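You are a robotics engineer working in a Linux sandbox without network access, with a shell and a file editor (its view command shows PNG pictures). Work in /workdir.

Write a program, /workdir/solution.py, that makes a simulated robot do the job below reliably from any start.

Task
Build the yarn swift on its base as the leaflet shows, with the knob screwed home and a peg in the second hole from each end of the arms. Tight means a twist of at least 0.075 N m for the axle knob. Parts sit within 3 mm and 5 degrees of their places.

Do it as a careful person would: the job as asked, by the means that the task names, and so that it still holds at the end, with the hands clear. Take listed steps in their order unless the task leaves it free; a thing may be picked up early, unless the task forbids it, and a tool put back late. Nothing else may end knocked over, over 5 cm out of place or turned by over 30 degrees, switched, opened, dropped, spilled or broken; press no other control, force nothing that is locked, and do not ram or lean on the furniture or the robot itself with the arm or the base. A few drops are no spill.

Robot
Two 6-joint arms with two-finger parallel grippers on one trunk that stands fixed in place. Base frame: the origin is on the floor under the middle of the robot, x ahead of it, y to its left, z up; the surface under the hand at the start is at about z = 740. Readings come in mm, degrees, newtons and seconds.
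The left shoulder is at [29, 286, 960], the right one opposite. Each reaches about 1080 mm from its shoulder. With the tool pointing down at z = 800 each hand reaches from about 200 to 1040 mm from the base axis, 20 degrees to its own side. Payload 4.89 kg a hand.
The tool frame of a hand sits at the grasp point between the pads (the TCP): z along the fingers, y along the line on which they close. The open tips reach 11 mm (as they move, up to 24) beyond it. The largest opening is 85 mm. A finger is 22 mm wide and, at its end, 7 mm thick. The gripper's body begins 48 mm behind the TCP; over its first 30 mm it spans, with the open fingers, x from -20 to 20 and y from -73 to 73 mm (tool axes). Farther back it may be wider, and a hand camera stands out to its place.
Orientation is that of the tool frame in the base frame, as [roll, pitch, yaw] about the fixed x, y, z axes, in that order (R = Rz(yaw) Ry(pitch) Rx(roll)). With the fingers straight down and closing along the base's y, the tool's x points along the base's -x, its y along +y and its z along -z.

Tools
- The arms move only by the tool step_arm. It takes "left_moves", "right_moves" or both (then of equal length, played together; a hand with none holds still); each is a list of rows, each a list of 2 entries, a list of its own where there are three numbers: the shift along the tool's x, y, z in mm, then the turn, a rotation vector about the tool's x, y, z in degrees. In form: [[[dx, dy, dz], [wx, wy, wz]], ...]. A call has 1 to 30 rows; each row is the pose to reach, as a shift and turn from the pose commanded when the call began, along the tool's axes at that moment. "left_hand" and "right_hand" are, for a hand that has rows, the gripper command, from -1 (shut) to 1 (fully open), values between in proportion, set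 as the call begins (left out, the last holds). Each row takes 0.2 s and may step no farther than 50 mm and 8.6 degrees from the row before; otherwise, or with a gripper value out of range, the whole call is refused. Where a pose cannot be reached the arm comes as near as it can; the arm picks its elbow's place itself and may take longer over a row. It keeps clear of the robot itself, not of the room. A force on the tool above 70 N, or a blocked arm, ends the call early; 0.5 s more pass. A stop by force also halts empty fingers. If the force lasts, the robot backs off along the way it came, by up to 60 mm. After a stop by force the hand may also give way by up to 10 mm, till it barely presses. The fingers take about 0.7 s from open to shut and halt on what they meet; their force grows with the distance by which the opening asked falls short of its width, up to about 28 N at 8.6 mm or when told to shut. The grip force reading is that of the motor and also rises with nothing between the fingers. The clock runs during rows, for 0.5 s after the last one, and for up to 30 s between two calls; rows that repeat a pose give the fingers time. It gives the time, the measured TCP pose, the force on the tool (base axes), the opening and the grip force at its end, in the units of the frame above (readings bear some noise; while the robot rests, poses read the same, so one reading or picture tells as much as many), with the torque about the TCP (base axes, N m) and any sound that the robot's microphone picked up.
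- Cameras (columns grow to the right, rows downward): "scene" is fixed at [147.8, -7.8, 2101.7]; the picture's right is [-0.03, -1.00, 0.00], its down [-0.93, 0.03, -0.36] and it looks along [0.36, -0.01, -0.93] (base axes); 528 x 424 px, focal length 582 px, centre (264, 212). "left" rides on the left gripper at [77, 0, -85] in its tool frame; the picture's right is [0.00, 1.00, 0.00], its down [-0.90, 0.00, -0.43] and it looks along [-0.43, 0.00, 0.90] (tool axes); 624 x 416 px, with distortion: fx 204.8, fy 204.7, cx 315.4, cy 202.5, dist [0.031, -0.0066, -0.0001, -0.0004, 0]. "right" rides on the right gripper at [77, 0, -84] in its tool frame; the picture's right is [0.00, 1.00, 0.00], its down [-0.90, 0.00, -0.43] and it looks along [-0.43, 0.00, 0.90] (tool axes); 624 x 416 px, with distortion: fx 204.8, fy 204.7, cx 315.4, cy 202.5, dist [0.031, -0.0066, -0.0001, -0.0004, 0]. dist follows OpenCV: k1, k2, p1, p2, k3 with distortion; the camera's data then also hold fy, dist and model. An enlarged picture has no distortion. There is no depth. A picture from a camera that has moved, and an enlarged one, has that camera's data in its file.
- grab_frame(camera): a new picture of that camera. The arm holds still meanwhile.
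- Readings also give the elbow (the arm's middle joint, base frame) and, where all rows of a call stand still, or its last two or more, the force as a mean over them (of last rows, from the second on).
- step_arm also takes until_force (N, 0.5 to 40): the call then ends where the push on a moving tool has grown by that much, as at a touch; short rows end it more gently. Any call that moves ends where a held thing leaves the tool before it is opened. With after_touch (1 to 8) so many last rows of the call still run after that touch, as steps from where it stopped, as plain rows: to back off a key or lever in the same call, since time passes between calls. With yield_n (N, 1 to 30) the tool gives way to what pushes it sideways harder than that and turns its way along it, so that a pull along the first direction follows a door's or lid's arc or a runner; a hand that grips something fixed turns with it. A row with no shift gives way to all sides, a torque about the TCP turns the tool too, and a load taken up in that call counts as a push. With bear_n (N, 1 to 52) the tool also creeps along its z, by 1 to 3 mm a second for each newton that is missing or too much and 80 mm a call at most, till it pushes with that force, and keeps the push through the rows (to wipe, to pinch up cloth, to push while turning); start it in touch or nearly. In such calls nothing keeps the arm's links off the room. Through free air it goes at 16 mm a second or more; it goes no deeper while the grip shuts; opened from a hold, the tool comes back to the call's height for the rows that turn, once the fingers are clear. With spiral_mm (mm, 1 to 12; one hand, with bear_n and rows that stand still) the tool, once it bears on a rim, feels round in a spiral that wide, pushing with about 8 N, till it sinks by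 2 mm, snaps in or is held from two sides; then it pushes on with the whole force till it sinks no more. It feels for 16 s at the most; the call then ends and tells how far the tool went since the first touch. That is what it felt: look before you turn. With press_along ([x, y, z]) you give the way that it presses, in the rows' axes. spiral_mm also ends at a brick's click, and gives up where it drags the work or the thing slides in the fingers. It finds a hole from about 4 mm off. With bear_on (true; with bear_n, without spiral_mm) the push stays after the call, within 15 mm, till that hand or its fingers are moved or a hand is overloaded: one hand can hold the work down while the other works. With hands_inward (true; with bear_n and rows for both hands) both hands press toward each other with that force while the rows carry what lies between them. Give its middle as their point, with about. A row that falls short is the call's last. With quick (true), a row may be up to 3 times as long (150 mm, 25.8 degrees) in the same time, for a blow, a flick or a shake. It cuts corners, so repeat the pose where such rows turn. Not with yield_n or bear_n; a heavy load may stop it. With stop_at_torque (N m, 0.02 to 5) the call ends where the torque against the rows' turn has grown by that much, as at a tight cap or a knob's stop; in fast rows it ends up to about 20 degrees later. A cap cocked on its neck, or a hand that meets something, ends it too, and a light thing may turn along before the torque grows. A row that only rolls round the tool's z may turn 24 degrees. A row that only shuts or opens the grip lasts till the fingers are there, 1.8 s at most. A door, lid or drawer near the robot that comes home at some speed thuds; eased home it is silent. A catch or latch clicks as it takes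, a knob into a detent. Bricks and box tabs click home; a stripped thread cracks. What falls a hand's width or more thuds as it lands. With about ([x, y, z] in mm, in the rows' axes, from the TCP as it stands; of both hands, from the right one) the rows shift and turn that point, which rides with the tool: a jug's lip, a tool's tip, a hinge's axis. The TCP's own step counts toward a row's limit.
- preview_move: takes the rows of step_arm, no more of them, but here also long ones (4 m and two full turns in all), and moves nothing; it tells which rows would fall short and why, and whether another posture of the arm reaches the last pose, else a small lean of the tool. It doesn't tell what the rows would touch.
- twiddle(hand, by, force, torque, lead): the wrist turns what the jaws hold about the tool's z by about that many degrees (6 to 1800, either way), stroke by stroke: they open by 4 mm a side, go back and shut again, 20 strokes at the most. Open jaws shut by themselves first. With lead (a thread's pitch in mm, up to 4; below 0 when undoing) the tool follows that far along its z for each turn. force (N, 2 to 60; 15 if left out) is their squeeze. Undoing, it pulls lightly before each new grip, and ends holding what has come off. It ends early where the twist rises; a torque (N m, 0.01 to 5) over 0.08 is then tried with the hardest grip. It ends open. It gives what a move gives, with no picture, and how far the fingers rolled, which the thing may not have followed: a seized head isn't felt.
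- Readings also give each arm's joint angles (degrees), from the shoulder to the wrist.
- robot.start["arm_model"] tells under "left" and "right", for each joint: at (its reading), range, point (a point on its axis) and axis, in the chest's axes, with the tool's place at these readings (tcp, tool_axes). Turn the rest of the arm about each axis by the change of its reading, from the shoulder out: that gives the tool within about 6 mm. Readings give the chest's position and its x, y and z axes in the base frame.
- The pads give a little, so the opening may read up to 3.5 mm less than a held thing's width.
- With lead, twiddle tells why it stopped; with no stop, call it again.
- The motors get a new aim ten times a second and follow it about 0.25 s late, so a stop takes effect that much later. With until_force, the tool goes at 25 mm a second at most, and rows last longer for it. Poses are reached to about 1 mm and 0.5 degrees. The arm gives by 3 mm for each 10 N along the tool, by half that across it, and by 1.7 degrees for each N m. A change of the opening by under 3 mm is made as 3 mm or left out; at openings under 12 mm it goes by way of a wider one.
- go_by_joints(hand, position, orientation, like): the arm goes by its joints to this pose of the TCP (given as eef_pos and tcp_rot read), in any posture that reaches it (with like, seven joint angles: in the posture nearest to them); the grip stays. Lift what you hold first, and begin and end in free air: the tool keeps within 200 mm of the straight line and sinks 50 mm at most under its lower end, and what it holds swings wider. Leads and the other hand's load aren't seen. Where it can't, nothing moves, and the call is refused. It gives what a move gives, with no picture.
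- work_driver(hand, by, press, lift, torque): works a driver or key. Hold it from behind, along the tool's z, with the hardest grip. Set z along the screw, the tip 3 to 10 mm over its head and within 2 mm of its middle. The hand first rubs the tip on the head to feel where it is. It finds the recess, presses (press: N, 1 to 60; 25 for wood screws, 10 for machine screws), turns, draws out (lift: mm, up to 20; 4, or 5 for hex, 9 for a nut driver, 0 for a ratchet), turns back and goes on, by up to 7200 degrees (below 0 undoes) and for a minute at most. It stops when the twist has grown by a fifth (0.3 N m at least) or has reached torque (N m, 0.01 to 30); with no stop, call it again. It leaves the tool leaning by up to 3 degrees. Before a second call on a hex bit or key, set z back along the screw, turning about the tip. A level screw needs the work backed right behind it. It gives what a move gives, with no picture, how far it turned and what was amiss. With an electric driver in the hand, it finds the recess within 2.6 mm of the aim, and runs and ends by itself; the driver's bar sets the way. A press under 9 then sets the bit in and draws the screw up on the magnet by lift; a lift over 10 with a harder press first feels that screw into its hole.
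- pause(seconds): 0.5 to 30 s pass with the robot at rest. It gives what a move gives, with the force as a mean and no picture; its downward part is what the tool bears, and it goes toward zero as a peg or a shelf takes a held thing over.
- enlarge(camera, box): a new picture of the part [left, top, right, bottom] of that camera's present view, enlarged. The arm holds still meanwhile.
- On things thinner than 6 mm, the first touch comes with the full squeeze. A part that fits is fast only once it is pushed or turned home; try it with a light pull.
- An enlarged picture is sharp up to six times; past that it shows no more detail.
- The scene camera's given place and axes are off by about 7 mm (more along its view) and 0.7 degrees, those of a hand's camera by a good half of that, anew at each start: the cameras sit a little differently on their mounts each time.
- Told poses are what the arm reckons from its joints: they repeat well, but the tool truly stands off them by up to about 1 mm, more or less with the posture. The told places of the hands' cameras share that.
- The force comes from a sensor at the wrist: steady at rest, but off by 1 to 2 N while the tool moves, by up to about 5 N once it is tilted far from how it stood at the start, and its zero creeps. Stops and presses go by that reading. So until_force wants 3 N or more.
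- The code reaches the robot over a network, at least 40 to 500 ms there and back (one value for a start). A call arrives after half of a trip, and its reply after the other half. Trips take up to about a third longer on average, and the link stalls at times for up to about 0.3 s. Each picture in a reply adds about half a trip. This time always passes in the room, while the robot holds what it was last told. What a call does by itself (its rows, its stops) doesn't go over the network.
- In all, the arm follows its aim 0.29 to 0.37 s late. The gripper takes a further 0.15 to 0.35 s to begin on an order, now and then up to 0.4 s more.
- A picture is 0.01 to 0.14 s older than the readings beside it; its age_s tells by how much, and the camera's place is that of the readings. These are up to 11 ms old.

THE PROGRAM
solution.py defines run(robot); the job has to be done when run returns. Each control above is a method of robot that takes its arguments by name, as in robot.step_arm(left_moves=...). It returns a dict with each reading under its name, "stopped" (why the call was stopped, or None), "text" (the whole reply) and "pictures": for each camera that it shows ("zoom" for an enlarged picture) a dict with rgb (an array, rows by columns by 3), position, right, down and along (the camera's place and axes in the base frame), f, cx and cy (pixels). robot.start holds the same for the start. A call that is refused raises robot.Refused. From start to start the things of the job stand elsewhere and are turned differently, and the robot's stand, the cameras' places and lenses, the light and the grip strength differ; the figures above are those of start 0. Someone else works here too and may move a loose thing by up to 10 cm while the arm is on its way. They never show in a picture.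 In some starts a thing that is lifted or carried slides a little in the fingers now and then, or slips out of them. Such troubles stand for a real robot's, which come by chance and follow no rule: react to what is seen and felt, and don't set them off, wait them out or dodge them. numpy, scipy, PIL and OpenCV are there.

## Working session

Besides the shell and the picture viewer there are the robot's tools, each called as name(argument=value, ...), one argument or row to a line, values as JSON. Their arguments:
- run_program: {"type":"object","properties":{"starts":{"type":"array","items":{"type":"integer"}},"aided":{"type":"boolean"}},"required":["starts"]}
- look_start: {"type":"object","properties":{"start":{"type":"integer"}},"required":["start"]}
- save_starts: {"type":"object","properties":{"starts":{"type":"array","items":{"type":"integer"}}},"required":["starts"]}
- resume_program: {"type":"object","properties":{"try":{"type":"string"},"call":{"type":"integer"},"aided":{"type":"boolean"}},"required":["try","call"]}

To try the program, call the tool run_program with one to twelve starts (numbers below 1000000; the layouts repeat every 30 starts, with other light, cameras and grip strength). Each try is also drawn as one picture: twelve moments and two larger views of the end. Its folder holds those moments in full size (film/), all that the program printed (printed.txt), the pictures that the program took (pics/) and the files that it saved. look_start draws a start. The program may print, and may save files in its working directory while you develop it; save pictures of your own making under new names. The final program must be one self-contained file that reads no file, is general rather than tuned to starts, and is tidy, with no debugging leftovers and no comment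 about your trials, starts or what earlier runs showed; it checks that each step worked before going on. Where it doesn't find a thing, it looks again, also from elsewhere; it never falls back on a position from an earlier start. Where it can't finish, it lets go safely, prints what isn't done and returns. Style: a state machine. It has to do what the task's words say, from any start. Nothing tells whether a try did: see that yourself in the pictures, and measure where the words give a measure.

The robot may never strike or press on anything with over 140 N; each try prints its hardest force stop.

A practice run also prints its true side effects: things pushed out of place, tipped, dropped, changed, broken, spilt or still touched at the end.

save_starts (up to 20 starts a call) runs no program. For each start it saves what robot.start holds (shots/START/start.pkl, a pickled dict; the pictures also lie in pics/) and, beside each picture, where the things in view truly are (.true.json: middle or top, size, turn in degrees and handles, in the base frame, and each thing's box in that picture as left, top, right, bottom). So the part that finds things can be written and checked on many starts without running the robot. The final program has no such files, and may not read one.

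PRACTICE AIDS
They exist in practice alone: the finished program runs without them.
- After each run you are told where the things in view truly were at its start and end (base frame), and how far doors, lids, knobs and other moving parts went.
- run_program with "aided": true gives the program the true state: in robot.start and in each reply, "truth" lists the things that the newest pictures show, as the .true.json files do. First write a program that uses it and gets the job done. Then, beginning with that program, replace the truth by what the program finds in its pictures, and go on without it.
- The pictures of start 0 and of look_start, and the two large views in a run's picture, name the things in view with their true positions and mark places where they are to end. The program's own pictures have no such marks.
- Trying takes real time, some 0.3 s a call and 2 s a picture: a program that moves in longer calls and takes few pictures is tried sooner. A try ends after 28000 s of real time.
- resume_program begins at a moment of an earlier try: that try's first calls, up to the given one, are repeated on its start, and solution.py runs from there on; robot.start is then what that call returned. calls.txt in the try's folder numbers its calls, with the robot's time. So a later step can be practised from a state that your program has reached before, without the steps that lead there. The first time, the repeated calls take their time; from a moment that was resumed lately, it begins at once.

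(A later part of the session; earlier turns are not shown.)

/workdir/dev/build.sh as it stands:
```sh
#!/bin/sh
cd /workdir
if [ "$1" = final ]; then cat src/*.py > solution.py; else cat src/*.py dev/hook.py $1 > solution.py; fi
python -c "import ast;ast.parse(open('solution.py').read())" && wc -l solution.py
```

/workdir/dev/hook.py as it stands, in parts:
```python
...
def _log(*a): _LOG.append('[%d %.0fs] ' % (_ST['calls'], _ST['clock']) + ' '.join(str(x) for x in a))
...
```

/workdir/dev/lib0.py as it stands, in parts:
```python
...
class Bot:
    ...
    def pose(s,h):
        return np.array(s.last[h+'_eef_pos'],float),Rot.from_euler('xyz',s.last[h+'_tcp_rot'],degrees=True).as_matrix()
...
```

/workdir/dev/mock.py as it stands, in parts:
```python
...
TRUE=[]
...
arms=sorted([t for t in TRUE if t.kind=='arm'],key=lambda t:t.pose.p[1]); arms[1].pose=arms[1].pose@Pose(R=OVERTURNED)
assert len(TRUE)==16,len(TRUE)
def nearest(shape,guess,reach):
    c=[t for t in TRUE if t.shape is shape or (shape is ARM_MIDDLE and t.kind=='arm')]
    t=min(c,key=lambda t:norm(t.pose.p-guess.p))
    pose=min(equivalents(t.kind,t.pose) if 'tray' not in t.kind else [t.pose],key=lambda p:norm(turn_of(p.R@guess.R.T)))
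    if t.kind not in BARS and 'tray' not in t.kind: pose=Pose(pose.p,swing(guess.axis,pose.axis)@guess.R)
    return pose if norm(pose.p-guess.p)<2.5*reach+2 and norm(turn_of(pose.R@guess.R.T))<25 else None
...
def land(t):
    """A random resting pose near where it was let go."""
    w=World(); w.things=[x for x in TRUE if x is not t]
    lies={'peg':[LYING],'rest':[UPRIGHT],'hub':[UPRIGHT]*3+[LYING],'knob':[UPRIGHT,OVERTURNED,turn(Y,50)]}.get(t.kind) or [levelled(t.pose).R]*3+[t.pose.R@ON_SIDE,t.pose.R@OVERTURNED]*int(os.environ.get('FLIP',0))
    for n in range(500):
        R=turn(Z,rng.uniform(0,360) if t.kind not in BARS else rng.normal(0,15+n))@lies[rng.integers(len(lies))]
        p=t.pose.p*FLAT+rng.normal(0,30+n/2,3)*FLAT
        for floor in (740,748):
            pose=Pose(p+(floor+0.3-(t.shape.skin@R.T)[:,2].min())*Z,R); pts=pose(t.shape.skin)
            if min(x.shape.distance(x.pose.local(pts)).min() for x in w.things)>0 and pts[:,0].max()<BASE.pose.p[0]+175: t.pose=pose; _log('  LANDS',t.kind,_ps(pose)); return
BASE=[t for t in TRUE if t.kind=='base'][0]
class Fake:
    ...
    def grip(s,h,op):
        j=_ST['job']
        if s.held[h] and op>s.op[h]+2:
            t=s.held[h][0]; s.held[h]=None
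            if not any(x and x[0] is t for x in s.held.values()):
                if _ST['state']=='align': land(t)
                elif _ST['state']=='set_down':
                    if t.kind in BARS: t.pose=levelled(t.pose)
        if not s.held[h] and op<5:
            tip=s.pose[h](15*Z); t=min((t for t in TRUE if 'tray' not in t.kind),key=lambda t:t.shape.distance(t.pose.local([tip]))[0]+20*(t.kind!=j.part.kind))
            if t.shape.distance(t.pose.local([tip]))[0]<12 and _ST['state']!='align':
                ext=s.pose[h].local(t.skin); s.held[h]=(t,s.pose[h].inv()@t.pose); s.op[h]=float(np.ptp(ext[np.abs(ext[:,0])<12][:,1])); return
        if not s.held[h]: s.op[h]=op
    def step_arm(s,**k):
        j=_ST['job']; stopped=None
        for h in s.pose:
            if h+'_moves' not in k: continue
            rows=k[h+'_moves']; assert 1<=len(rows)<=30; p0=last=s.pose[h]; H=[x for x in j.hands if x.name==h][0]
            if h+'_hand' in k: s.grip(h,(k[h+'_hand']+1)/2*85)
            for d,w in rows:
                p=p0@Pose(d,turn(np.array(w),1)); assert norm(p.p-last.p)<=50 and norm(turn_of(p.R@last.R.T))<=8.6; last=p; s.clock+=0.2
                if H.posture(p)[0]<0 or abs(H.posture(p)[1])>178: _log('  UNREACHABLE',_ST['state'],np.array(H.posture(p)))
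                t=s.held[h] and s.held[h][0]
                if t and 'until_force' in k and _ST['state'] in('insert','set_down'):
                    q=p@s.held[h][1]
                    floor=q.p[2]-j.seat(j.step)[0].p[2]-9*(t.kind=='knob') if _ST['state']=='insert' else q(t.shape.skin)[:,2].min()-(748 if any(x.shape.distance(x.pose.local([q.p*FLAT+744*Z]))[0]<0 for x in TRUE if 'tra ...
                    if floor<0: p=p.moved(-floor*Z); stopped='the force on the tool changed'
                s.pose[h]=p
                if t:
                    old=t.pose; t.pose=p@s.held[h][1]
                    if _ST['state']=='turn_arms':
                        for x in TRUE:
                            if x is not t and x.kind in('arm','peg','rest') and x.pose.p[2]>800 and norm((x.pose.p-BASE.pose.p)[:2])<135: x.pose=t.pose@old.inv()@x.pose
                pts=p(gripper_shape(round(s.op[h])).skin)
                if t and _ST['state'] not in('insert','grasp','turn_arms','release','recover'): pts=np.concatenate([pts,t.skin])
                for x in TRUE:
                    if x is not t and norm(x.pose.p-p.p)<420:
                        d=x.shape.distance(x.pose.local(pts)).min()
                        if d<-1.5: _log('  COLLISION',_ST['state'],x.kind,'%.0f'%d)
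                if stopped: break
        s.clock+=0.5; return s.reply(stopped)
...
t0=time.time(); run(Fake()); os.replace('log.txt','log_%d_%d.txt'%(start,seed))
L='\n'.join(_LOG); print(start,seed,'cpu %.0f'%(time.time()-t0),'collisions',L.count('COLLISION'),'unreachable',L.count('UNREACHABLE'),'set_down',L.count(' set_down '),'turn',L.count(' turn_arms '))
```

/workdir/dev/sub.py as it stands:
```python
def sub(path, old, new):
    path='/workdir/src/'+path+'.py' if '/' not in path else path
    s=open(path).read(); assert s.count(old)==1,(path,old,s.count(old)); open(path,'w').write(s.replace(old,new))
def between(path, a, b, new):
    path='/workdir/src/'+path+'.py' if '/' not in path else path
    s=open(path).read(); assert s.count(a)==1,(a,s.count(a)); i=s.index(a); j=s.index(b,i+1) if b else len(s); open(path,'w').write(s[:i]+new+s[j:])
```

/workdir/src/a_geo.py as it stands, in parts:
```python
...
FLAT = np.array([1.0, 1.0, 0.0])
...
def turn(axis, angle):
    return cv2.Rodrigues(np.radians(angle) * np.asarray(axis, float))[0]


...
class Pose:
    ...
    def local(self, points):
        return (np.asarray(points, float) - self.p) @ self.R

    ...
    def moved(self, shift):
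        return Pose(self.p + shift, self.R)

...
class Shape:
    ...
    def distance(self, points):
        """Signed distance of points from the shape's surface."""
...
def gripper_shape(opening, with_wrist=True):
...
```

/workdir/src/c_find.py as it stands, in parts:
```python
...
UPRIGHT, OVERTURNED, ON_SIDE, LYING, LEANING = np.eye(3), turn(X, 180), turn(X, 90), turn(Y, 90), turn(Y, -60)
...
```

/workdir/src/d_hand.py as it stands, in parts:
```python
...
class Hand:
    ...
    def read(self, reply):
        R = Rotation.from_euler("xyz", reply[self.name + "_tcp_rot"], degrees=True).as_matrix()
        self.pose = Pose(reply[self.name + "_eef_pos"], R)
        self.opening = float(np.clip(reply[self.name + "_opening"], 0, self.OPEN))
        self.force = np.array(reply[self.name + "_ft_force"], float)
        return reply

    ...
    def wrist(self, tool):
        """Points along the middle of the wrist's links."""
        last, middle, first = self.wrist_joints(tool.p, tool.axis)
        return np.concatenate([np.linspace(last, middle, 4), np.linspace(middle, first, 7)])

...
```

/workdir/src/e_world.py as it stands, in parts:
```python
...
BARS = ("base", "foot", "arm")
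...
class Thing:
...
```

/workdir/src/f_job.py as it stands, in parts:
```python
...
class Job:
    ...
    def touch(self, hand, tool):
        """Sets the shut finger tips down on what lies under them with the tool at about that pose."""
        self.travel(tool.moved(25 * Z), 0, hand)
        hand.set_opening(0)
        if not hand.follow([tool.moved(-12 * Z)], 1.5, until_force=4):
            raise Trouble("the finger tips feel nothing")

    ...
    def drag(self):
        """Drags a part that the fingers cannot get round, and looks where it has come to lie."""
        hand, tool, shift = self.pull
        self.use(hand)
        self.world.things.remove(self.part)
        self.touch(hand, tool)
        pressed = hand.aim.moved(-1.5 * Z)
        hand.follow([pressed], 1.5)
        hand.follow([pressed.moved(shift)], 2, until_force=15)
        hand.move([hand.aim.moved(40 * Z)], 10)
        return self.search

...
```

```bash
cd /workdir; cat > /tmp/e.py <<'E'
exec(open('dev/sub.py').read())
sub('f_job','''        self.world.things.remove(self.part)
        self.touch(hand, tool)
''','''        self.touch(hand, tool)
        self.world.things.remove(self.part)
''')
M='dev/mock.py'
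sub(M,"assert len(TRUE)==16,len(TRUE)","""assert len(TRUE)==16,len(TRUE)
for t in TRUE:
    if t.kind=='knob' : t.pose=Pose(t.pose.p*FLAT+758*Z)
TRUE.append(Thing('leaflet',Pose([t for t in TRUE if t.kind=='base'][0].pose.p*FLAT+[215,-40,740],turn(Z,rng.uniform(-10,5))@LEANING)))""")
sub(M,"if 'tray' not in t.kind else [t.pose]","if 'tray' not in t.kind and t.kind!='leaflet' else [t.pose]")
sub(M,"if t.kind not in BARS and 'tray' not in t.kind: pose=","if t.kind not in BARS and 'tray' not in t.kind and t.kind!='leaflet': pose=")
sub(M,"and pts[:,0].max()<BASE.pose.p[0]+175","and pts[:,0].max()<BASE.pose.p[0]+215")
sub(M,"if not s.held[h] and op<5:","if not s.held[h] and op<5 and _ST['state'] not in('survey','drag','screw'):")
sub(M,"""                s.pose[h]=p
""","""                if not t and s.op[h]<5 and 'until_force' in k and _ST['state'] in('survey','drag','screw'):
                    pts=p(gripper_shape(0).skin); d=min(x.shape.distance(x.pose.local(pts)).min() for x in TRUE)
                    if k['until_force']==15: s.dragged.pose=s.dragged.pose.moved((p.p-s.pose[h].p)*FLAT*(0.5 if s.dragged.kind=='peg' else 1))
                    elif d<0: p=p.moved(-d*Z); stopped='force'; s.dragged=min(TRUE,key=lambda x:x.shape.distance(x.pose.local(pts)).min())
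                s.pose[h]=p
""")
sub(M,"if d<-1.5: _log('  COLLISION'","if d<-2.1 or x.shape.distance(x.pose.local(H.wrist(p))).min()<57: _log('  COLLISION'")
sub(M,"""' turn_arms '))""","""' turn_arms '),'hand_over',L.count(' hand_over '),'drag',L.count(' drag '))""")
E
python /tmp/e.py; dev/build.sh dev/x_drop.py; (STEPS='{k:1 for k in range(13)}' FLIP=3 python dev/mock.py 3 1 & STEPS='{k:1 for k in range(13)}' FLIP=3 python dev/mock.py 13 2; wait) 2>&1 | tail -30 | cut -c1-200
```

```text
1857 solution.py
Traceback (most recent call last):
  File "/workdir/dev/mock.py", line 20, in <module>
    assert len(TRUE)==16,len(TRUE)
           ^^^^^^^^^^^^^
AssertionError: 15
Not done: peg 4, yarn rest 1, yarn rest 2, yarn rest 3, yarn rest 4
3 1 cpu 266 collisions 1 unreachable 0 set_down 3 turn 1 hand_over 5 drag 7
```

```bash
cd /workdir; wc -l src/*.py; cat src/a_geo.py src/b_fit.py
```

```text
  310 src/a_geo.py
  144 src/b_fit.py
  145 src/c_find.py
  174 src/d_hand.py
  272 src/e_world.py
  689 src/f_job.py
 1734 total
"""Builds the yarn swift: cross foot, hub, two arms, knob, four pegs, four yarn rests.

The hand cameras find each part by its colour and outline and measure it by fitting its edges.
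A state machine then fetches the part, measures it in the fingers, sets it in place by touch
and looks whether it sits right. Lengths are in mm and angles in degrees.
"""
import collections
import contextlib
import functools
import itertools

import cv2
import numpy as np
from scipy.spatial.transform import Rotation

X, Y, Z = np.eye(3)
FLAT = np.array([1.0, 1.0, 0.0])


# ---------------------------------------------------------------- geometry

def norm(v):
    return float(np.linalg.norm(v))


def unit(v):
    return v / max(norm(v), 1e-9)


def turn(axis, angle):
    return cv2.Rodrigues(np.radians(angle) * np.asarray(axis, float))[0]


def turn_of(R):
    """The rotation vector of R."""
    return Rotation.from_matrix(R).as_rotvec(degrees=True)


def heading(angle):
    return np.array([np.cos(np.radians(angle)), np.sin(np.radians(angle)), 0.0])


def bearing(v):
    return float(np.degrees(np.arctan2(v[1], v[0])))


def wrap(angle, period=360.0):
    return (angle + period / 2) % period - period / 2


def angle_between(a, b):
    return float(np.degrees(np.arccos(np.clip(unit(a) @ unit(b), -1, 1))))


def swing(a, b):
    """The least rotation that takes direction a to direction b."""
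    axis = np.cross(a, b)
    if norm(axis) < 1e-6:
        axis = np.cross(a, X if abs(unit(a)[0]) < 0.9 else Y)
    return turn(unit(axis), angle_between(a, b))


def tool_down(yaw, tilt=0.0):
    """Fingers down with the camera behind them as seen along yaw; tilt lifts the camera over them."""
    return turn(Z, yaw) @ np.diag([-1.0, 1.0, -1.0]) @ turn(Y, tilt)


class Pose:
    def __init__(self, p=(0, 0, 0), R=None):
        self.p = np.array(p, float)
        self.R = np.eye(3) if R is None else np.array(R, float)

    def __matmul__(self, other):
        return Pose(self.p + self.R @ other.p, self.R @ other.R)

    def __call__(self, points):
        return np.asarray(points, float) @ self.R.T + self.p

    def local(self, points):
        return (np.asarray(points, float) - self.p) @ self.R

    def inv(self):
        return Pose(-self.R.T @ self.p, self.R.T)

    def moved(self, shift):
        return Pose(self.p + shift, self.R)

    @property
    def axis(self):
        return self.R[:, 2]

    @property
    def yaw(self):
        return bearing(self.R[:, 0])


class Shape:
    """A rigid thing as boxes and cylinders about its z axis, with sample points on its edges."""

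    def __init__(self):
        self.boxes, self.cylinders, self.limbs = [], [], []
        self.edges = np.zeros((0, 4, 3))
        self.skin = np.zeros((0, 3))

    def add_edges(self, points, tangents, face_a, face_b):
        block = np.stack(np.broadcast_arrays(points, tangents, face_a, face_b), axis=1)
        self.edges = np.concatenate([self.edges, block])

    def line(self, a, b, face_a, face_b, pitch=5.0):
        a, b = np.array(a, float), np.array(b, float)
        n = max(2, int(round(norm(b - a) / pitch)))
        along = (np.arange(n)[:, None] + 0.5) / n
        self.add_edges(a + along * (b - a), unit(b - a), unit(np.array(face_a, float)), unit(np.array(face_b, float)))

    def circle(self, radius, z, face_a, face_b, x=0.0, pitch=2.2):
        """Faces are given as (outward, upward) parts of their normals."""
        n = max(12, int(2 * np.pi * radius / pitch))
        a = np.arange(n) * 2 * np.pi / n
        out = np.stack([np.cos(a), np.sin(a), 0 * a], axis=1)
        faces = [(r * out + up * Z) / np.hypot(r, up) for r, up in (face_a, face_b)]
        self.add_edges(radius * out + [x, 0, z], np.cross(Z, out), *faces)

    def hole(self, radius, chamfer, z, up, x=0.0):
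        self.circle(radius + chamfer, z, (0, up), (0, up), x, pitch=1.8)
        self.circle(radius, z - up * chamfer, (-1, up), (-1, up), x, pitch=1.8)

    def box(self, low, high):
        low, high = np.array(low, float), np.array(high, float)
        self.boxes.append((low, high))
        counts = np.ceil((high - low) / 5).astype(int) + 1
        grid = np.stack(np.meshgrid(*map(np.linspace, low, high, counts)), axis=-1).reshape(-1, 3)
        outer = (np.isclose(grid, low) | np.isclose(grid, high)).any(axis=1)
        self.skin = np.concatenate([self.skin, grid[outer]])
        return self

    def cylinder(self, radius, z0, z1):
        self.cylinders.append((radius, z0, z1))
        self.limbs.append((radius, z0, z1))
        a = np.linspace(0, 2 * np.pi, max(8, int(radius * 1.5)), endpoint=False)
        for z in np.linspace(z0, z1, int(np.ceil((z1 - z0) / 5)) + 1):
            ring = np.stack([radius * np.cos(a), radius * np.sin(a), z + 0 * a], axis=1)
            self.skin = np.concatenate([self.skin, ring])
        return self

    def outline(self, eye):
        """Points and tangents of the edges that face the eye, all in the shape's own frame."""
        points, tangents, face_a, face_b = self.edges.transpose(1, 0, 2)
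        sight = eye - points
        sight /= np.linalg.norm(sight, axis=1, keepdims=True)
        facing = np.maximum((sight * face_a).sum(axis=1), (sight * face_b).sum(axis=1)) > 0.08
        points, tangents = [points[facing]], [tangents[facing]]
        away = np.hypot(eye[0], eye[1])
        for radius, z0, z1 in self.limbs:
            if away > 1.5 * radius:
                z = np.arange(z0 + 1.2, z1 - 1, 2.4)
                for side in (-1, 1):
                    out = heading(bearing(eye) + side * np.degrees(np.arccos(radius / away)))
                    points.append(radius * out + z[:, None] * Z)
                    tangents.append(np.tile(Z, (len(z), 1)))
        return np.concatenate(points), np.concatenate(tangents)

    def hides(self, eye, points, margin):
        """Which points lie behind the shape, grown by margin, as seen from the eye."""
        ray = points - eye
        ray[np.abs(ray) < 1e-9] = 1e-9
        hidden = np.zeros(len(points), bool)
        for low, high in self.boxes:
            a, b = (low - margin - eye) / ray, (high + margin - eye) / ray
            enter, leave = np.minimum(a, b).max(axis=1), np.maximum(a, b).min(axis=1)
            hidden |= (enter < leave) & (enter < 1) & (leave > 0)
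        for radius, z0, z1 in self.cylinders:
            a, b = (z0 - margin - eye[2]) / ray[:, 2], (z1 + margin - eye[2]) / ray[:, 2]
            square = (ray[:, :2] ** 2).sum(axis=1)
            middle = -(ray[:, :2] @ eye[:2]) / square
            half = middle ** 2 - (eye[:2] @ eye[:2] - (radius + margin) ** 2) / square
            root = np.sqrt(np.maximum(half, 0))
            enter, leave = np.maximum(np.minimum(a, b), middle - root), np.minimum(np.maximum(a, b), middle + root)
            hidden |= (half > 0) & (enter < leave) & (enter < 1) & (leave > 0)
        return hidden

    def distance(self, points):
        """Signed distance of points from the shape's surface."""
        best = np.full(len(points), np.inf)
        offsets = [np.maximum(low - points, points - high) for low, high in self.boxes]
        for radius, z0, z1 in self.cylinders:
            offsets.append(np.stack([np.hypot(points[:, 0], points[:, 1]) - radius,
                                     np.maximum(z0 - points[:, 2], points[:, 2] - z1)], axis=1))
        for d in offsets:
            best = np.minimum(best, np.linalg.norm(np.maximum(d, 0), axis=1) + np.minimum(d.max(axis=1), 0))
        return best


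def lap_bar(length, width, height, notch, up, holes=(), bevel=2.0):
    """A bar along x with a half-lap notch that opens to the side `up`; holes are (x, bore, chamfer)."""
    shape = Shape()
    l, w, h, n = length / 2, width / 2, height / 2 * up, notch / 2
    shape.box([-n, -w, min(0, -h)], [n, w, max(0, -h)])
    for s in (-1, 1):
        shape.box([min(s * n, s * l), -w, -abs(h)], [max(s * n, s * l), w, abs(h)])
        shape.line([-l, s * w, -h], [l, s * w, -h], s * Y, -up * Z)
        shape.line([-n, s * w, 0], [n, s * w, 0], s * Y, up * Z, pitch=3)
        shape.line([s * (n + bevel), -w, h], [s * (n + bevel), w, h], up * Z, up * Z, pitch=3)
        shape.line([s * n, -w, h - up * bevel], [s * n, w, h - up * bevel], up * Z - s * X, -s * X, pitch=3)
        for t in (-1, 1):
            shape.line([t * (n + bevel), s * w, h], [t * l, s * w, h], s * Y, up * Z)
            shape.line([s * l, -w, t * h], [s * l, w, t * h], s * X, t * up * Z, pitch=3)
            shape.line([s * l, t * w, -h], [s * l, t * w, h], s * X, t * Y, pitch=4)
            shape.line([s * n, t * w, 0], [s * n, t * w, h - up * bevel], t * Y, t * Y, pitch=3)
    for x, bore, chamfer in holes:
        shape.hole(bore, chamfer, h if x else 0, up, x)
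        shape.hole(bore, chamfer, -h, -up, x)
    return shape


def bored_disc(radius, height, bore, chamfer=1.0):
    shape = Shape().cylinder(radius, -height / 2, height / 2)
    for up in (-1, 1):
        shape.circle(radius - chamfer, up * height / 2, (0, up), (0, up))
        shape.circle(radius, up * (height / 2 - chamfer), (1, up), (1, 0))
        shape.hole(bore, chamfer, up * height / 2, up)
    return shape


def base_shape():
    shape = lap_bar(260, 45, 24, 46, 1).cylinder(4, 0, 77)
    shape.circle(3, 80, (0, 1), (0, 1), pitch=0.8)
    return shape


def knob_shape():
    shape = Shape().cylinder(16, -4, 6).cylinder(9, -10, -4)
    shape.cylinders.append((14.5, 6, 10))
    shape.circle(14, 10, (0, 1), (1, 1))
    shape.circle(16, 6, (1, 1), (1, 0))
    shape.circle(16, -3.8, (1, 0), (0, -1))
    shape.circle(8.5, -10, (1, -1), (0, -1))
    shape.hole(3.4, 0.8, -10, -1)
    return shape


def peg_shape():
    shape = Shape().cylinder(7, -39, 52).cylinder(4, -55, -39)
    shape.cylinders.append((5.5, 52, 56))
    shape.circle(4.05, 56, (0, 1), (1, 1), pitch=1.0)
    shape.circle(7, -39, (1, 0), (0, -1), pitch=1.2)
    shape.circle(4, -55, (1, 0), (1, -1), pitch=1.0)
    return shape


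def tray_shape(length):
    shape = Shape().box([-length / 2, -105, -8], [length / 2, 105, 0])
    for s in (-1, 1):
        l = length / 2
        shape.box([-l, s * 102 - 3, 0], [l, s * 102 + 3, 4]).box([s * (l - 3) - 3, -99, 0], [s * (l - 3) + 3, 99, 4])
        for inset in (0, 6):
            shape.line([inset - l, s * (105 - inset), 4], [l - inset, s * (105 - inset), 4], Z, Z, pitch=10)
            shape.line([s * (l - inset), inset - 105, 4], [s * (l - inset), 105 - inset, 4], Z, Z, pitch=10)
    return shape


def finger_reach(opening):
    """How far the finger tips stand beyond the TCP."""
    return float(np.sqrt(57.15 ** 2 - (opening / 2 - 5.5) ** 2) - 33)


@functools.cache
def gripper_shape(opening, with_wrist=True):
    half, tip = opening / 2, finger_reach(opening)
    shape = Shape()
    for s in (-1, 1):
        for x, y0, y1, z0, z1 in ((11, half, half + 7, tip - 6, tip), (11, half, half + 14, tip - 38, tip - 6),
                                  (14, half + 2, half + 31, tip - 54, tip - 38), (19.5, 6, half + 14, -76, tip - 43),
                                  (14, 30, max(half + 31, 62), -95, tip - 54)):
            shape.box([-x, min(s * y0, s * y1), z0], [x, max(s * y0, s * y1), z1])
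    shape.box([-20, -40, -102], [20, 40, -48])
    if with_wrist:
        shape.box([-55, -18, -119], [-31, 18, -83]).box([30, -25, -120], [98, 25, -82]).cylinder(40, -200, -102)
    return shape


def fittings_tray_shape():
    shape = tray_shape(310).box([95, -90, 0], [135, 90, 20])
    for s in (-1, 1):
        shape.line([115 + 20 * s, -90, 20], [115 + 20 * s, 90, 20], Z, Z)
        shape.line([95, 90 * s, 20], [135, 90 * s, 20], Z, Z)
    return shape


def leaflet_shape():
    """The sheet leans back; only its lower edge and corners are looked for."""
    shape = Shape().box([0, -210, -6], [300, 210, 0])
    shape.line([0, -210, 0], [0, 210, 0], Z, Z)
    for s in (-1, 1):
        shape.line([0, 210 * s, 0], [30, 210 * s, 0], Z, Z, pitch=2)
    return shape


ARM_HOLES = (70, 100, 130, 160)
SHAPES = {
    "base": base_shape(),
    "foot": lap_bar(260, 45, 24, 46, -1, [(0, 4.2, 0.8)]),
    "hub": bored_disc(24, 35, 4.5),
    "arm": lap_bar(360, 32, 20, 33, 1, [(0, 4.5, 1)] + [(s * x, 4.15, 0.8) for x in ARM_HOLES for s in (-1, 1)]),
    "knob": knob_shape(),
    "peg": peg_shape(),
    "rest": bored_disc(19, 14, 7.5),
    "arm tray": tray_shape(380),
    "fittings tray": fittings_tray_shape(),
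    "leaflet": leaflet_shape(),
}


# ---------------------------------------------------------------- pictures and edge fitting

def camera_pose(picture):
    axes = np.column_stack([picture["right"], picture["down"], picture["along"]])
    return Pose(picture["position"], Rotation.from_matrix(axes).as_matrix())


class View:
    """A picture of a hand camera. The mount is that camera's true pose in its told frame, cast its error of hue."""

    def __init__(self, picture, tool, opening, mount, cast):
        rgb = picture["rgb"]
        self.f, self.centre = float(picture["f"]), np.array([picture["cx"], picture["cy"]]) - 0.5
        if picture.get("dist") is not None:
            lens = np.array([[self.f, 0, self.centre[0]], [0, picture.get("fy", self.f), self.centre[1]], [0, 0, 1]])
            ideal = lens.copy()
            ideal[1, 1] = self.f
            rgb = cv2.undistort(rgb, lens, np.array(picture["dist"], float), None, ideal)
        self.rgb = rgb.astype(np.float32)
        self.tone = cv2.GaussianBlur(np.log(self.rgb + 40), (0, 0), 0.7)
        self.size = np.array(rgb.shape[1::-1])
        self.told, self.mount, self.cast = camera_pose(picture), mount, cast
        self.blockers = [(gripper_shape(round(opening), False), tool, 1.5)]

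    @property
    def camera(self):
        return self.told @ self.mount

    def project(self, points):
        q = self.camera.local(points)
        return self.f * q[..., :2] / np.maximum(q[..., 2:], 1e-3) + self.centre

    def ray(self, pixel):
        return self.camera.R @ unit(np.append((np.asarray(pixel) - self.centre) / self.f, 1))

    def shows(self, points, others=(), border=3):
        """Which points lie in the picture, hidden neither by the hand nor by the other things."""
        pixels = self.project(points)
        seen = ((pixels > border) & (pixels < self.size - 1 - border)).all(axis=1)
        eye = self.camera.p
        points = points + 2.5 * (eye - points) / np.linalg.norm(eye - points, axis=1, keepdims=True)
        for shape, pose, margin in itertools.chain(self.blockers, ((s, p, -0.3) for s, p in others)):
            seen[seen] = ~shape.hides(pose.local(eye), pose.local(points[seen]), margin)
        return seen

    def sample(self, image, pixels):
        pixels = pixels.astype(np.float32)
        return cv2.remap(image, pixels[..., 0], pixels[..., 1], cv2.INTER_LINEAR, borderMode=cv2.BORDER_REPLICATE)


class EdgeSearch:
    """The edges that a picture shows near the outline of a shape in a supposed pose."""

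    KEPT = 5

    def __init__(self, view, shape, pose, reach, others):
        self.view = view
        points, tangents = shape.outline(pose.local(view.camera.p))
        seen = view.shows(pose(points), [(shape, pose), *others])
        points, tangents = points[seen], tangents[seen]
        self.scale = view.f / np.maximum(view.camera.local(pose(points))[:, 2], 20)
        pixels = view.project(pose(points))
        along = view.project(pose(points + 0.1 * tangents)) - pixels
        length = np.linalg.norm(along, axis=1)
        plain = length > 0.025 * self.scale
        self.points, self.pixels, self.scale = points[plain], pixels[plain], self.scale[plain]
        along = along[plain] / length[plain, None]
        self.normals = along[:, ::-1] * [1, -1]
        self.offsets = self.weights = np.zeros((0, self.KEPT))
        if len(self.points):
            self.find_edges(along, reach)

    def find_edges(self, along, reach):
        span = int(np.clip(reach * np.median(self.scale), 4, 70)) + 2
        steps = np.arange(-span, span + 1)
        sideways = np.linspace(-1, 1, 5)[:, None] * np.clip(0.9 * self.scale, 1, 4)
        grid = self.pixels[:, None] + steps[:, None] * self.normals[:, None]
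        profile = np.mean([self.view.sample(self.view.tone, grid + (s[:, None] * along)[:, None]) for s in sideways], axis=0)
        slope = np.linalg.norm(profile[:, 2:] - profile[:, :-2], axis=2) / 2
        floor = 2.2 * np.percentile(slope, 30) + 0.003
        left, middle, right = slope[:, :-2], slope[:, 1:-1], slope[:, 2:]
        peaks = np.where((middle > left) & (middle >= right) & (middle > floor), middle, 0)
        best = np.argsort(-peaks, axis=1)[:, :self.KEPT]
        left, middle, right, peaks = (np.take_along_axis(a, best, axis=1) for a in (left, middle, right, peaks))
        self.offsets = steps[2:-2][best] + np.clip(0.5 * (right - left) / np.maximum(2 * middle - left - right, 1e-9), -1, 1)
        self.weights = np.maximum(peaks - 0.7 * floor, 0) / (peaks + 0.035)

    def misfit(self, pose, width):
        """For each point: how far it is off the edges within width of it (pixels), and their weight."""
        shift = ((self.view.project(pose(self.points)) - self.pixels) * self.normals).sum(axis=1)
        gaps = shift[:, None] - self.offsets
        weights = self.weights * np.exp(-0.5 * (gaps / np.maximum(width * self.scale, 0.6)[:, None]) ** 2)
        total = weights.sum(axis=1)
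        return (weights * gaps).sum(axis=1) / (total + 1e-9), total / (total + 0.15)

    def slopes(self, pose, pivot):
        """How the misfit changes with the shape's shift and turn about the pivot, and with the camera's mount."""
        camera, world = self.view.camera, pose(self.points)
        q = camera.local(world)
        g = np.column_stack([self.normals, -(self.normals * q[:, :2]).sum(axis=1) / q[:, 2]]) * self.view.f / q[:, 2:]
        w = g @ camera.R.T
        return np.hstack([w, np.radians(np.cross(world - pose(pivot), w)), -g, np.radians(np.cross(g, q))])


class Fit:
    """A pose, the share of its outline that lies on edges, and how many outline points were in view."""

    def __init__(self, pose, score, points):
        self.pose, self.score, self.points = pose, score, points


def fit_pose(views, shape, guess, spread, reach=4.0, others=(), frame=None, calibrate=False):
    """Fits a shape to the edges in the views. spread: how far it may be off the guess, in shift and turn
    about the origin and axes of frame. With calibrate, the views' camera mount is fitted as well."""
    frame = frame or Pose(guess.p)
    pivot = guess.local(frame.p)
    prior = np.zeros((12, 12))
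    prior[:6, :6] = np.kron(np.eye(2), frame.R.T) / np.array(spread, float)[:, None]
    prior[6:, 6:] = np.diag(1 / np.array([4, 4, 4, 0.5, 0.5, 0.5]))
    pose, mount, free = guess, views[0].mount, 12 if calibrate else 6
    while True:
        searches = [EdgeSearch(view, shape, pose, max(1.6 * reach, 1.5), others) for view in views]
        searches = [search for search in searches if len(search.points)]
        if not searches:
            return Fit(guess, 0.0, 0)
        for width in np.repeat(np.maximum(reach * np.array([0.6, 0.4, 0.25]), 0.2), 3):
            off = np.concatenate([pose(pivot) - frame.p, turn_of(pose.R @ guess.R.T), mount.p, turn_of(mount.R)])
            normal, pull = prior.T @ prior, prior.T @ prior @ off
            for search in searches:
                gaps, weights = search.misfit(pose, width)
                weights = weights / (np.maximum(width * search.scale, 0.6) * 2.5) ** 2
                slopes = search.slopes(pose, pivot)
                normal, pull = normal + slopes.T @ (slopes * weights[:, None]), pull + slopes.T @ (weights * gaps)
            step = -np.linalg.solve(normal[:free, :free], pull[:free])
            pose = Pose(pose(pivot) + step[:3], turn(step[3:6], 1) @ pose.R) @ Pose(-pivot)
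            if calibrate:
                moved = mount @ Pose(step[6:9], turn(step[9:], 1))
                mount.p, mount.R = moved.p, moved.R
        if reach <= 1.0:
            support = np.concatenate([search.misfit(pose, 0.3)[1] for search in searches])
            return Fit(pose, float(support.mean()), len(support))
        reach = max(reach * 0.4, 0.8)
```

```bash
cd /workdir; cat src/c_find.py src/d_hand.py
```

```text
# ---------------------------------------------------------------- finding things

TABLE = 740.0
# Hues, as log ratios of red to green and of green to blue, and how widely they scatter.
COLOURS = {"base": (0.29, 0.22, 0.12), "foot": (0.31, 0.24, 0.12), "hub": (0.31, 0.24, 0.12), "arm": (0.18, 0.34, 0.11),
           "knob": (0.29, 1.05, 0.28), "peg": (0.52, 0.58, 0.14), "rest": (0.02, 0.05, 0.09),
           "arm tray": (0.14, 0.3, 0.12), "fittings tray": (0.14, 0.3, 0.12), "leaflet": (0.06, 0.08, 0.12)}

UPRIGHT, OVERTURNED, ON_SIDE, LYING, LEANING = np.eye(3), turn(X, 180), turn(X, 90), turn(Y, 90), turn(Y, -60)
# The ways a thing can lie, each with the turn after which it looks the same again (0: any turn).
USUAL_LIES = {"base": [(UPRIGHT, 180)], "foot": [(UPRIGHT, 180)], "hub": [(UPRIGHT, 0)], "knob": [(UPRIGHT, 0)],
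              "arm": [(UPRIGHT, 180), (OVERTURNED, 180)], "peg": [], "rest": [(UPRIGHT, 0)],
              "arm tray": [(UPRIGHT, 180)], "fittings tray": [(UPRIGHT, 360)]}
ROLLED = [(turn(X, angle), 360) for angle in (45, 90, 135)]
FALLEN_LIES = {"foot": [(OVERTURNED, 180), *ROLLED], "hub": [(LYING, 180)], "arm": ROLLED,
               "knob": [(OVERTURNED, 0), (turn(Y, 50), 360), (LYING, 360)], "peg": [(LYING, 360)], "rest": [(LYING, 180)]}


def likeness(rgb, kind, cast):
    """How much each colour is like that of the kind, from 0 to 1; the brighter channels may be clipped."""
    red, green, blue = np.moveaxis(np.log(rgb + 10), -1, 0)
    warm, yellow = (float(part) for part in COLOURS[kind][:2] + cast)
    white = float(np.log(265))
    level = np.minimum(blue, white + 0.35 - warm - yellow)
    due_green, due_red = np.minimum(level + yellow, white), np.minimum(level + yellow + warm, white)
    miss = (red - green - due_red + due_green) ** 2 + (green - blue - due_green + level) ** 2
    return np.exp(-0.5 * miss / COLOURS[kind][2] ** 2)


def surface_colours(view, kind, pose, others=()):
    """The colours that a view shows where a supposed thing is."""
    skin = SHAPES[kind].skin
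    points = pose(skin[::1 + len(skin) // 300] * 0.93)
    pixels = view.project(points[view.shows(points, others)])
    return view.sample(view.rgb, pixels[None])[0] if len(pixels) else np.zeros((0, 3))


def colour_match(views, kind, pose, others):
    """The share of a supposed thing's visible surface that has its colour."""
    matches = [likeness(surface_colours(view, kind, pose, others), kind, view.cast) for view in views]
    return float(np.concatenate([[0], *matches]).mean())


def colour_cast(views, kind, pose):
    """How far the hue that the views give to a known thing is off its true one."""
    levels = np.log(np.concatenate([surface_colours(view, kind, pose) for view in views]) + 10)
    return np.median(-np.diff(levels), axis=0) - COLOURS[kind][:2]


class Template:
    """What a thing shows from straight above: edge points with their normals, and points of its face."""

    def __init__(self, shape, lie):
        eye = lie.T @ (3000 * Z)
        points, tangents = shape.outline(eye)
        seen = ~shape.hides(eye, points + 2.5 * unit(eye), -0.3)
        points, tangents = points[seen] @ lie.T, tangents[seen] @ lie.T
        level = np.abs(tangents[:, 2]) < 0.9
        pick = np.random.default_rng(0).permutation(np.flatnonzero(level))[:90]
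        self.points, self.normals = points[pick] * FLAT, np.degrees(np.arctan2(tangents[pick, 0], -tangents[pick, 1]))
        self.height = float(np.median(points[pick, 2]))
        self.depth = -float((shape.skin @ lie.T)[:, 2].min())
        self.radius = float(np.linalg.norm(self.points, axis=1).max())
        spots = np.random.default_rng(0).uniform(self.points.min(axis=0), self.points.max(axis=0), (200, 3)) - 200 * Z
        self.face = spots[shape.hides(eye, spots * [0.93, 0.93, 1] @ lie, -2.5)][:24] * FLAT * 0.9


class Plan:
    """A picture redrawn as the view from straight above of the level plane at a height."""

    PITCH, CELLS, BINS = 2.5, 400, 8

    @classmethod
    def corner_for(cls, view, height):
        sight = view.ray(view.centre)
        middle = view.camera.p + sight * min((height - view.camera.p[2]) / min(sight[2], -0.1), 450)
        return middle * FLAT - FLAT * cls.PITCH * cls.CELLS / 2 + height * Z

    @classmethod
    def redraw(cls, view, corner, fineness):
        lens = np.array([[view.f, 0, view.centre[0]], [0, view.f, view.centre[1]], [0, 0, 1]])
        pitch = cls.PITCH / fineness
        warp = lens @ view.camera.R.T @ np.column_stack([pitch * X, pitch * Y, corner - view.camera.p])
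        return cv2.warpPerspective(view.rgb, warp, (fineness * cls.CELLS,) * 2, flags=cv2.INTER_LINEAR | cv2.WARP_INVERSE_MAP)

    @classmethod
    def peaks(cls, scores, corner, least, count):
        """The highest peaks of a map of scores, as (point, cell)."""
        cells = zip(*np.nonzero((scores == cv2.dilate(scores, np.ones((11, 11)))) & (scores > least)))
        return [(corner + cls.PITCH * np.array([column, row, 0]), (row, column))
                for row, column in sorted(cells, key=lambda cell: -scores[cell])[:count]]

    def __init__(self, view, height, kind):
        self.corner = self.corner_for(view, height)
        rgb = self.redraw(view, self.corner, 2)
        tone = cv2.GaussianBlur(np.log(rgb + 40), (0, 0), 0.7)
        dx, dy = cv2.Sobel(tone, -1, 1, 0) / 8, cv2.Sobel(tone, -1, 0, 1) / 8
        xx, xy, yy = (np.einsum("ijk,ijk->ij", a, b) for a, b in ((dx, dx), (dx, dy), (dy, dy)))
        energy = xx + yy + 1e-9
        strength = energy / (energy + 0.03 ** 2)
        self.edges = []
        for k in range(self.BINS):
            c, s = map(float, heading(180 * k / self.BINS)[:2])
            share = (c * c * xx + 2 * c * s * xy + s * s * yy) / energy
            self.edges.append(np.ascontiguousarray(cv2.dilate(strength * (share * share) ** 2, np.ones((3, 3)))[::2, ::2]))
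        self.colour = likeness(rgb[::2, ::2], kind, view.cast)

    def gather(self, layers, points):
        """For every cell: the mean of the layers at the given offsets from it."""
        n = self.CELLS
        total = np.zeros((n, n), np.float32)
        for layer, (x, y) in zip(layers, np.rint(points[:, :2] / self.PITCH).astype(int)):
            total[max(-y, 0):n - max(y, 0), max(-x, 0):n - max(x, 0)] += layer[max(y, 0):n + min(y, 0), max(x, 0):n + min(x, 0)]
        return total / len(points)

    def matches(self, template, period, count):
        """The best places for the template, as (point, yaw)."""
        best, yaws = np.zeros((2, self.CELLS, self.CELLS), np.float32)
        for yaw in np.arange(0, max(period, 1), min(np.degrees(5 / template.radius), 12)):
            R = turn(Z, yaw).T
            bins = np.rint((template.normals + yaw) * self.BINS / 180).astype(int) % self.BINS
            score = self.gather([self.edges[k] for k in bins], template.points @ R)
            score *= 0.3 + 0.7 * self.gather(itertools.repeat(self.colour), template.face @ R)
            yaws[score > best] = yaw
            best = np.maximum(best, score)
        return [(point, yaws[cell]) for point, cell in self.peaks(best, self.corner, 0.22, count)]


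def guesses(view, kind, lies, floor, count):
    """Poses in which a thing of the kind may lie in the view, on a floor of about that height."""
    for lie, period in lies:
        template = Template(SHAPES[kind], lie)
        plan = Plan(view, floor + template.depth + template.height, kind)
        for point, yaw in plan.matches(template, period, count):
            yield Pose(point - template.height * Z, turn(Z, yaw) @ lie)


def standing_pegs(views, floor):
    """Poses in which pegs may stand in holes at that height: plumb lines that have their colour all the way up."""
    corner = Plan.corner_for(views[0], floor + 39)
    votes = np.mean([likeness(Plan.redraw(view, corner + z * Z, 1), "peg", view.cast)
                     for view in views for z in np.linspace(-36, 52, 9)], axis=0)
    return [Pose(point) for point, _ in Plan.peaks(cv2.GaussianBlur(votes, (0, 0), 1.5), corner, 0.25, 8)]


# ---------------------------------------------------------------- the hands

class Trouble(Exception):
    """A step did not go as planned."""


class Hand:
    """One arm with its gripper and camera. aim is the pose last commanded, pose the one measured."""

    ARM_SPAN, ARM_OFFSET, WRIST, TOOL, GIRTH = 817.0, 134.0, 100.0, 242.0, 62.0
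    OPEN = 85.0

    def __init__(self, robot, name):
        start = robot.start
        self.robot, self.name, self.side = robot, name, 1 if name == "left" else -1
        chest = Pose(start["chest position"], np.transpose(start["chest axes"]))
        self.shoulder = chest(start["arm_model"][name]["point"][0])
        self.home = Pose([430, 520 * self.side, 1070], tool_down(0))
        self.mount, self.cast = Pose(), np.zeros(2)
        self.load = self.hold = None
        self.read(start)
        self.aim = self.pose
        picture = start["pictures"][name]
        self.eye = self.pose.inv() @ camera_pose(picture)
        self.f, self.centre, self.size = picture["f"], np.array([picture["cx"], picture["cy"]]), np.array(picture["rgb"].shape[1::-1])

    def read(self, reply):
        R = Rotation.from_euler("xyz", reply[self.name + "_tcp_rot"], degrees=True).as_matrix()
        self.pose = Pose(reply[self.name + "_eef_pos"], R)
        self.opening = float(np.clip(reply[self.name + "_opening"], 0, self.OPEN))
        self.force = np.array(reply[self.name + "_ft_force"], float)
        return reply

    def wrist_joints(self, p, z):
        """For a tool at p pointing along z: the three joints of the wrist, from the hand to the forearm."""
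        last = p - self.TOOL * z
        span = last - self.shoulder
        pan = bearing(span) + self.side * np.degrees(np.arcsin(self.ARM_OFFSET / max(norm(span[:2]), self.ARM_OFFSET)))
        across = heading(pan + 90)
        middle = last - self.WRIST * unit(np.cross(z, across))
        return last, middle, middle + self.side * self.ARM_OFFSET * across

    def wrist(self, tool):
        """Points along the middle of the wrist's links."""
        last, middle, first = self.wrist_joints(tool.p, tool.axis)
        return np.concatenate([np.linspace(last, middle, 4), np.linspace(middle, first, 7)])

    def wrist_axes(self, p, z):
        """For a tool at p pointing along z: the reach left in the arm, and the tool's x and y at zero roll."""
        last, middle, first = self.wrist_joints(p, z)
        x = unit(middle - last)
        return self.ARM_SPAN - norm(first - self.shoulder), x, np.cross(z, x)

    def posture(self, pose):
        """The reach left in the arm and the roll of the last joint."""
        slack, x, y = self.wrist_axes(pose.p, pose.axis)
        return slack, bearing([pose.R[:, 0] @ x, pose.R[:, 0] @ y])

    def reaches(self, pose, spare):
        slack, roll = self.posture(pose)
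        return slack > spare and abs(roll) < 172 - spare / 3

    def rolled(self, p, z, roll):
        _, x, y = self.wrist_axes(p, z)
        return Pose(p, np.column_stack([x, y, z]) @ turn(Z, roll))

    def way(self, a, b):
        """Poses from a to b on a straight line, rolling the way that the last joint allows."""
        rolls = self.posture(a)[1], self.posture(b)[1]
        count = max(norm(b.p - a.p) / 38, (abs(rolls[1] - rolls[0]) + angle_between(a.axis, b.axis)) / 7)
        return [self.rolled(a.p + t * (b.p - a.p), unit(a.axis + t * (b.axis - a.axis)), rolls[0] + t * (rolls[1] - rolls[0]))
                for t in np.linspace(0, 1, int(count) + 2)]

    def follow(self, poses, step=40.0, opening=None, **options):
        """Moves through the poses. Returns why the move was stopped, or None."""
        path = [self.aim]
        for pose in poses:
            last = path[-1]
            shift, spin = pose.p - last.p, turn_of(pose.R @ last.R.T)
            count = int(max(norm(shift) / step, norm(spin) / 8.3)) + 1
            path += [Pose(last.p + t * shift, turn(spin, t) @ last.R) for t in np.arange(1, count + 1) / count]
        if opening is not None:
            options[self.name + "_hand"] = float(np.clip(2 * opening / self.OPEN - 1, -1, 1))
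        path, stopped = path[1:], None
        while path and not stopped:
            rows = list(itertools.takewhile(lambda pose: norm(turn_of(self.aim.R.T @ pose.R)) < 160, path[:30]))
            path = path[len(rows):]
            options[self.name + "_moves"] = [[self.aim.local(p.p).tolist(), turn_of(self.aim.R.T @ p.R).tolist()] for p in rows]
            stopped = self.read(self.robot.step_arm(**options))["stopped"]
            self.aim = self.pose if stopped or "bear_n" in options else rows[-1]
        return stopped

    def move(self, poses, step=40.0, opening=None):
        """Moves through free air, and lets the measured pose correct the reckoning of the aim."""
        stopped = self.follow([*poses, poses[-1], poses[-1]], step, opening)
        if stopped:
            raise Trouble(f"the {self.name} hand was stopped: {stopped}")
        shift, spin = self.pose.p - self.aim.p, turn_of(self.pose.R @ self.aim.R.T)
        trust = 1.0 if norm(shift) > 4 or norm(spin) > 1.5 else 0.35
        self.aim = Pose(self.aim.p + trust * shift, turn(spin, trust) @ self.aim.R)

    def settle_at(self, goal):
        """Goes to a pose as exactly as the joints allow. They stick in small moves, so each try takes a run-up."""
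        aim = goal
        for _ in range(3):
            if self.follow([aim.moved(6 * Z + 5 * self.side * Y), aim.moved(6 * Z), aim, aim], 10):
                raise Trouble(f"the {self.name} hand was stopped over its goal")
            miss = goal.p - self.pose.p
            if norm(miss[:2]) < 0.35:
                break
            aim = aim.moved(miss)

    def set_opening(self, opening):
        self.follow([self.aim] * 2, opening=opening)
        before = np.inf
        while abs(self.opening - before) > 0.3:
            before = self.opening
            self.read(self.robot.pause(seconds=0.5))

    def shut(self, width):
        self.set_opening(0)
        if abs(self.opening - width) > 4:
            raise Trouble(f"the fingers shut to {self.opening:.0f} mm on a part of {width} mm")

    def take(self, part, width):
        self.shut(width)
        self.load, self.hold = part, self.pose.inv() @ part.pose
        self.hold.p[1] = 0

    def let_go(self):
        """Opens the fingers, unless they are shut on nothing, and draws the hand back."""
        self.load = None
        if self.opening > 3:
            self.set_opening(min(max(self.opening + 16, 30), self.OPEN))
        self.move([self.aim.moved(-45 * self.aim.axis)], 15)

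    def pixels(self, tool, points):
        q = (tool @ self.eye @ self.mount).local(points)
        return self.f * q[:, :2] / np.maximum(q[:, 2:], 20) + self.centre

    def sees(self, tool, points):
        """The share of the points that the camera has in view, past the fingers and the load, with the tool at a pose."""
        pixels, eye = self.pixels(tool, points), tool(self.eye.p)
        seen = ((pixels > 0) & (pixels < self.size)).all(axis=1)
        for shape, pose in ((gripper_shape(round(self.opening), False), tool), (self.load.shape, tool @ self.hold)):
            seen &= ~shape.hides(pose.local(eye), pose.local(points), 3.0)
        return float(seen.mean())

    def photo(self, points=None):
        """A picture, enlarged to the given points if there are any."""
        if points is None:
            picture = self.robot.grab_frame(camera=self.name)["pictures"][self.name]
        else:
            pixels = np.clip(self.pixels(self.pose, points), 0, self.size)
            low, high = pixels.min(axis=0), pixels.max(axis=0)
            half = self.size / 2 * np.clip(((high - low + 30) / self.size).max(), 0.22, 0.95)
            middle = np.clip((low + high) / 2, half, self.size - half)
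            box = [int(edge) for edge in (*(middle - half), *(middle + half))]
            picture = self.robot.enlarge(camera=self.name, box=box)["pictures"]["zoom"]
        self.pose = camera_pose(picture) @ self.eye.inv()
        view = View(picture, self.pose, self.opening, self.mount, self.cast)
        if self.load:
            view.blockers.append((self.load.shape, self.pose @ self.hold, 2.0))
        return view

    def viewpoint(self, point, distance, lean, roll, aside):
        """The pose from which the camera has the point above the fingers, aside degrees off its middle,
        with the tool leaning outward by lean."""
        z = turn(np.cross(unit((point - self.shoulder) * FLAT), Z), lean) @ -Z
        R = self.rolled(point - 100 * z, z, roll).R
        sight = self.eye.R @ unit(np.array([np.tan(np.radians(aside)), -0.21, 1]))
        return Pose(point - R @ (distance * sight + self.eye.p), R)
```

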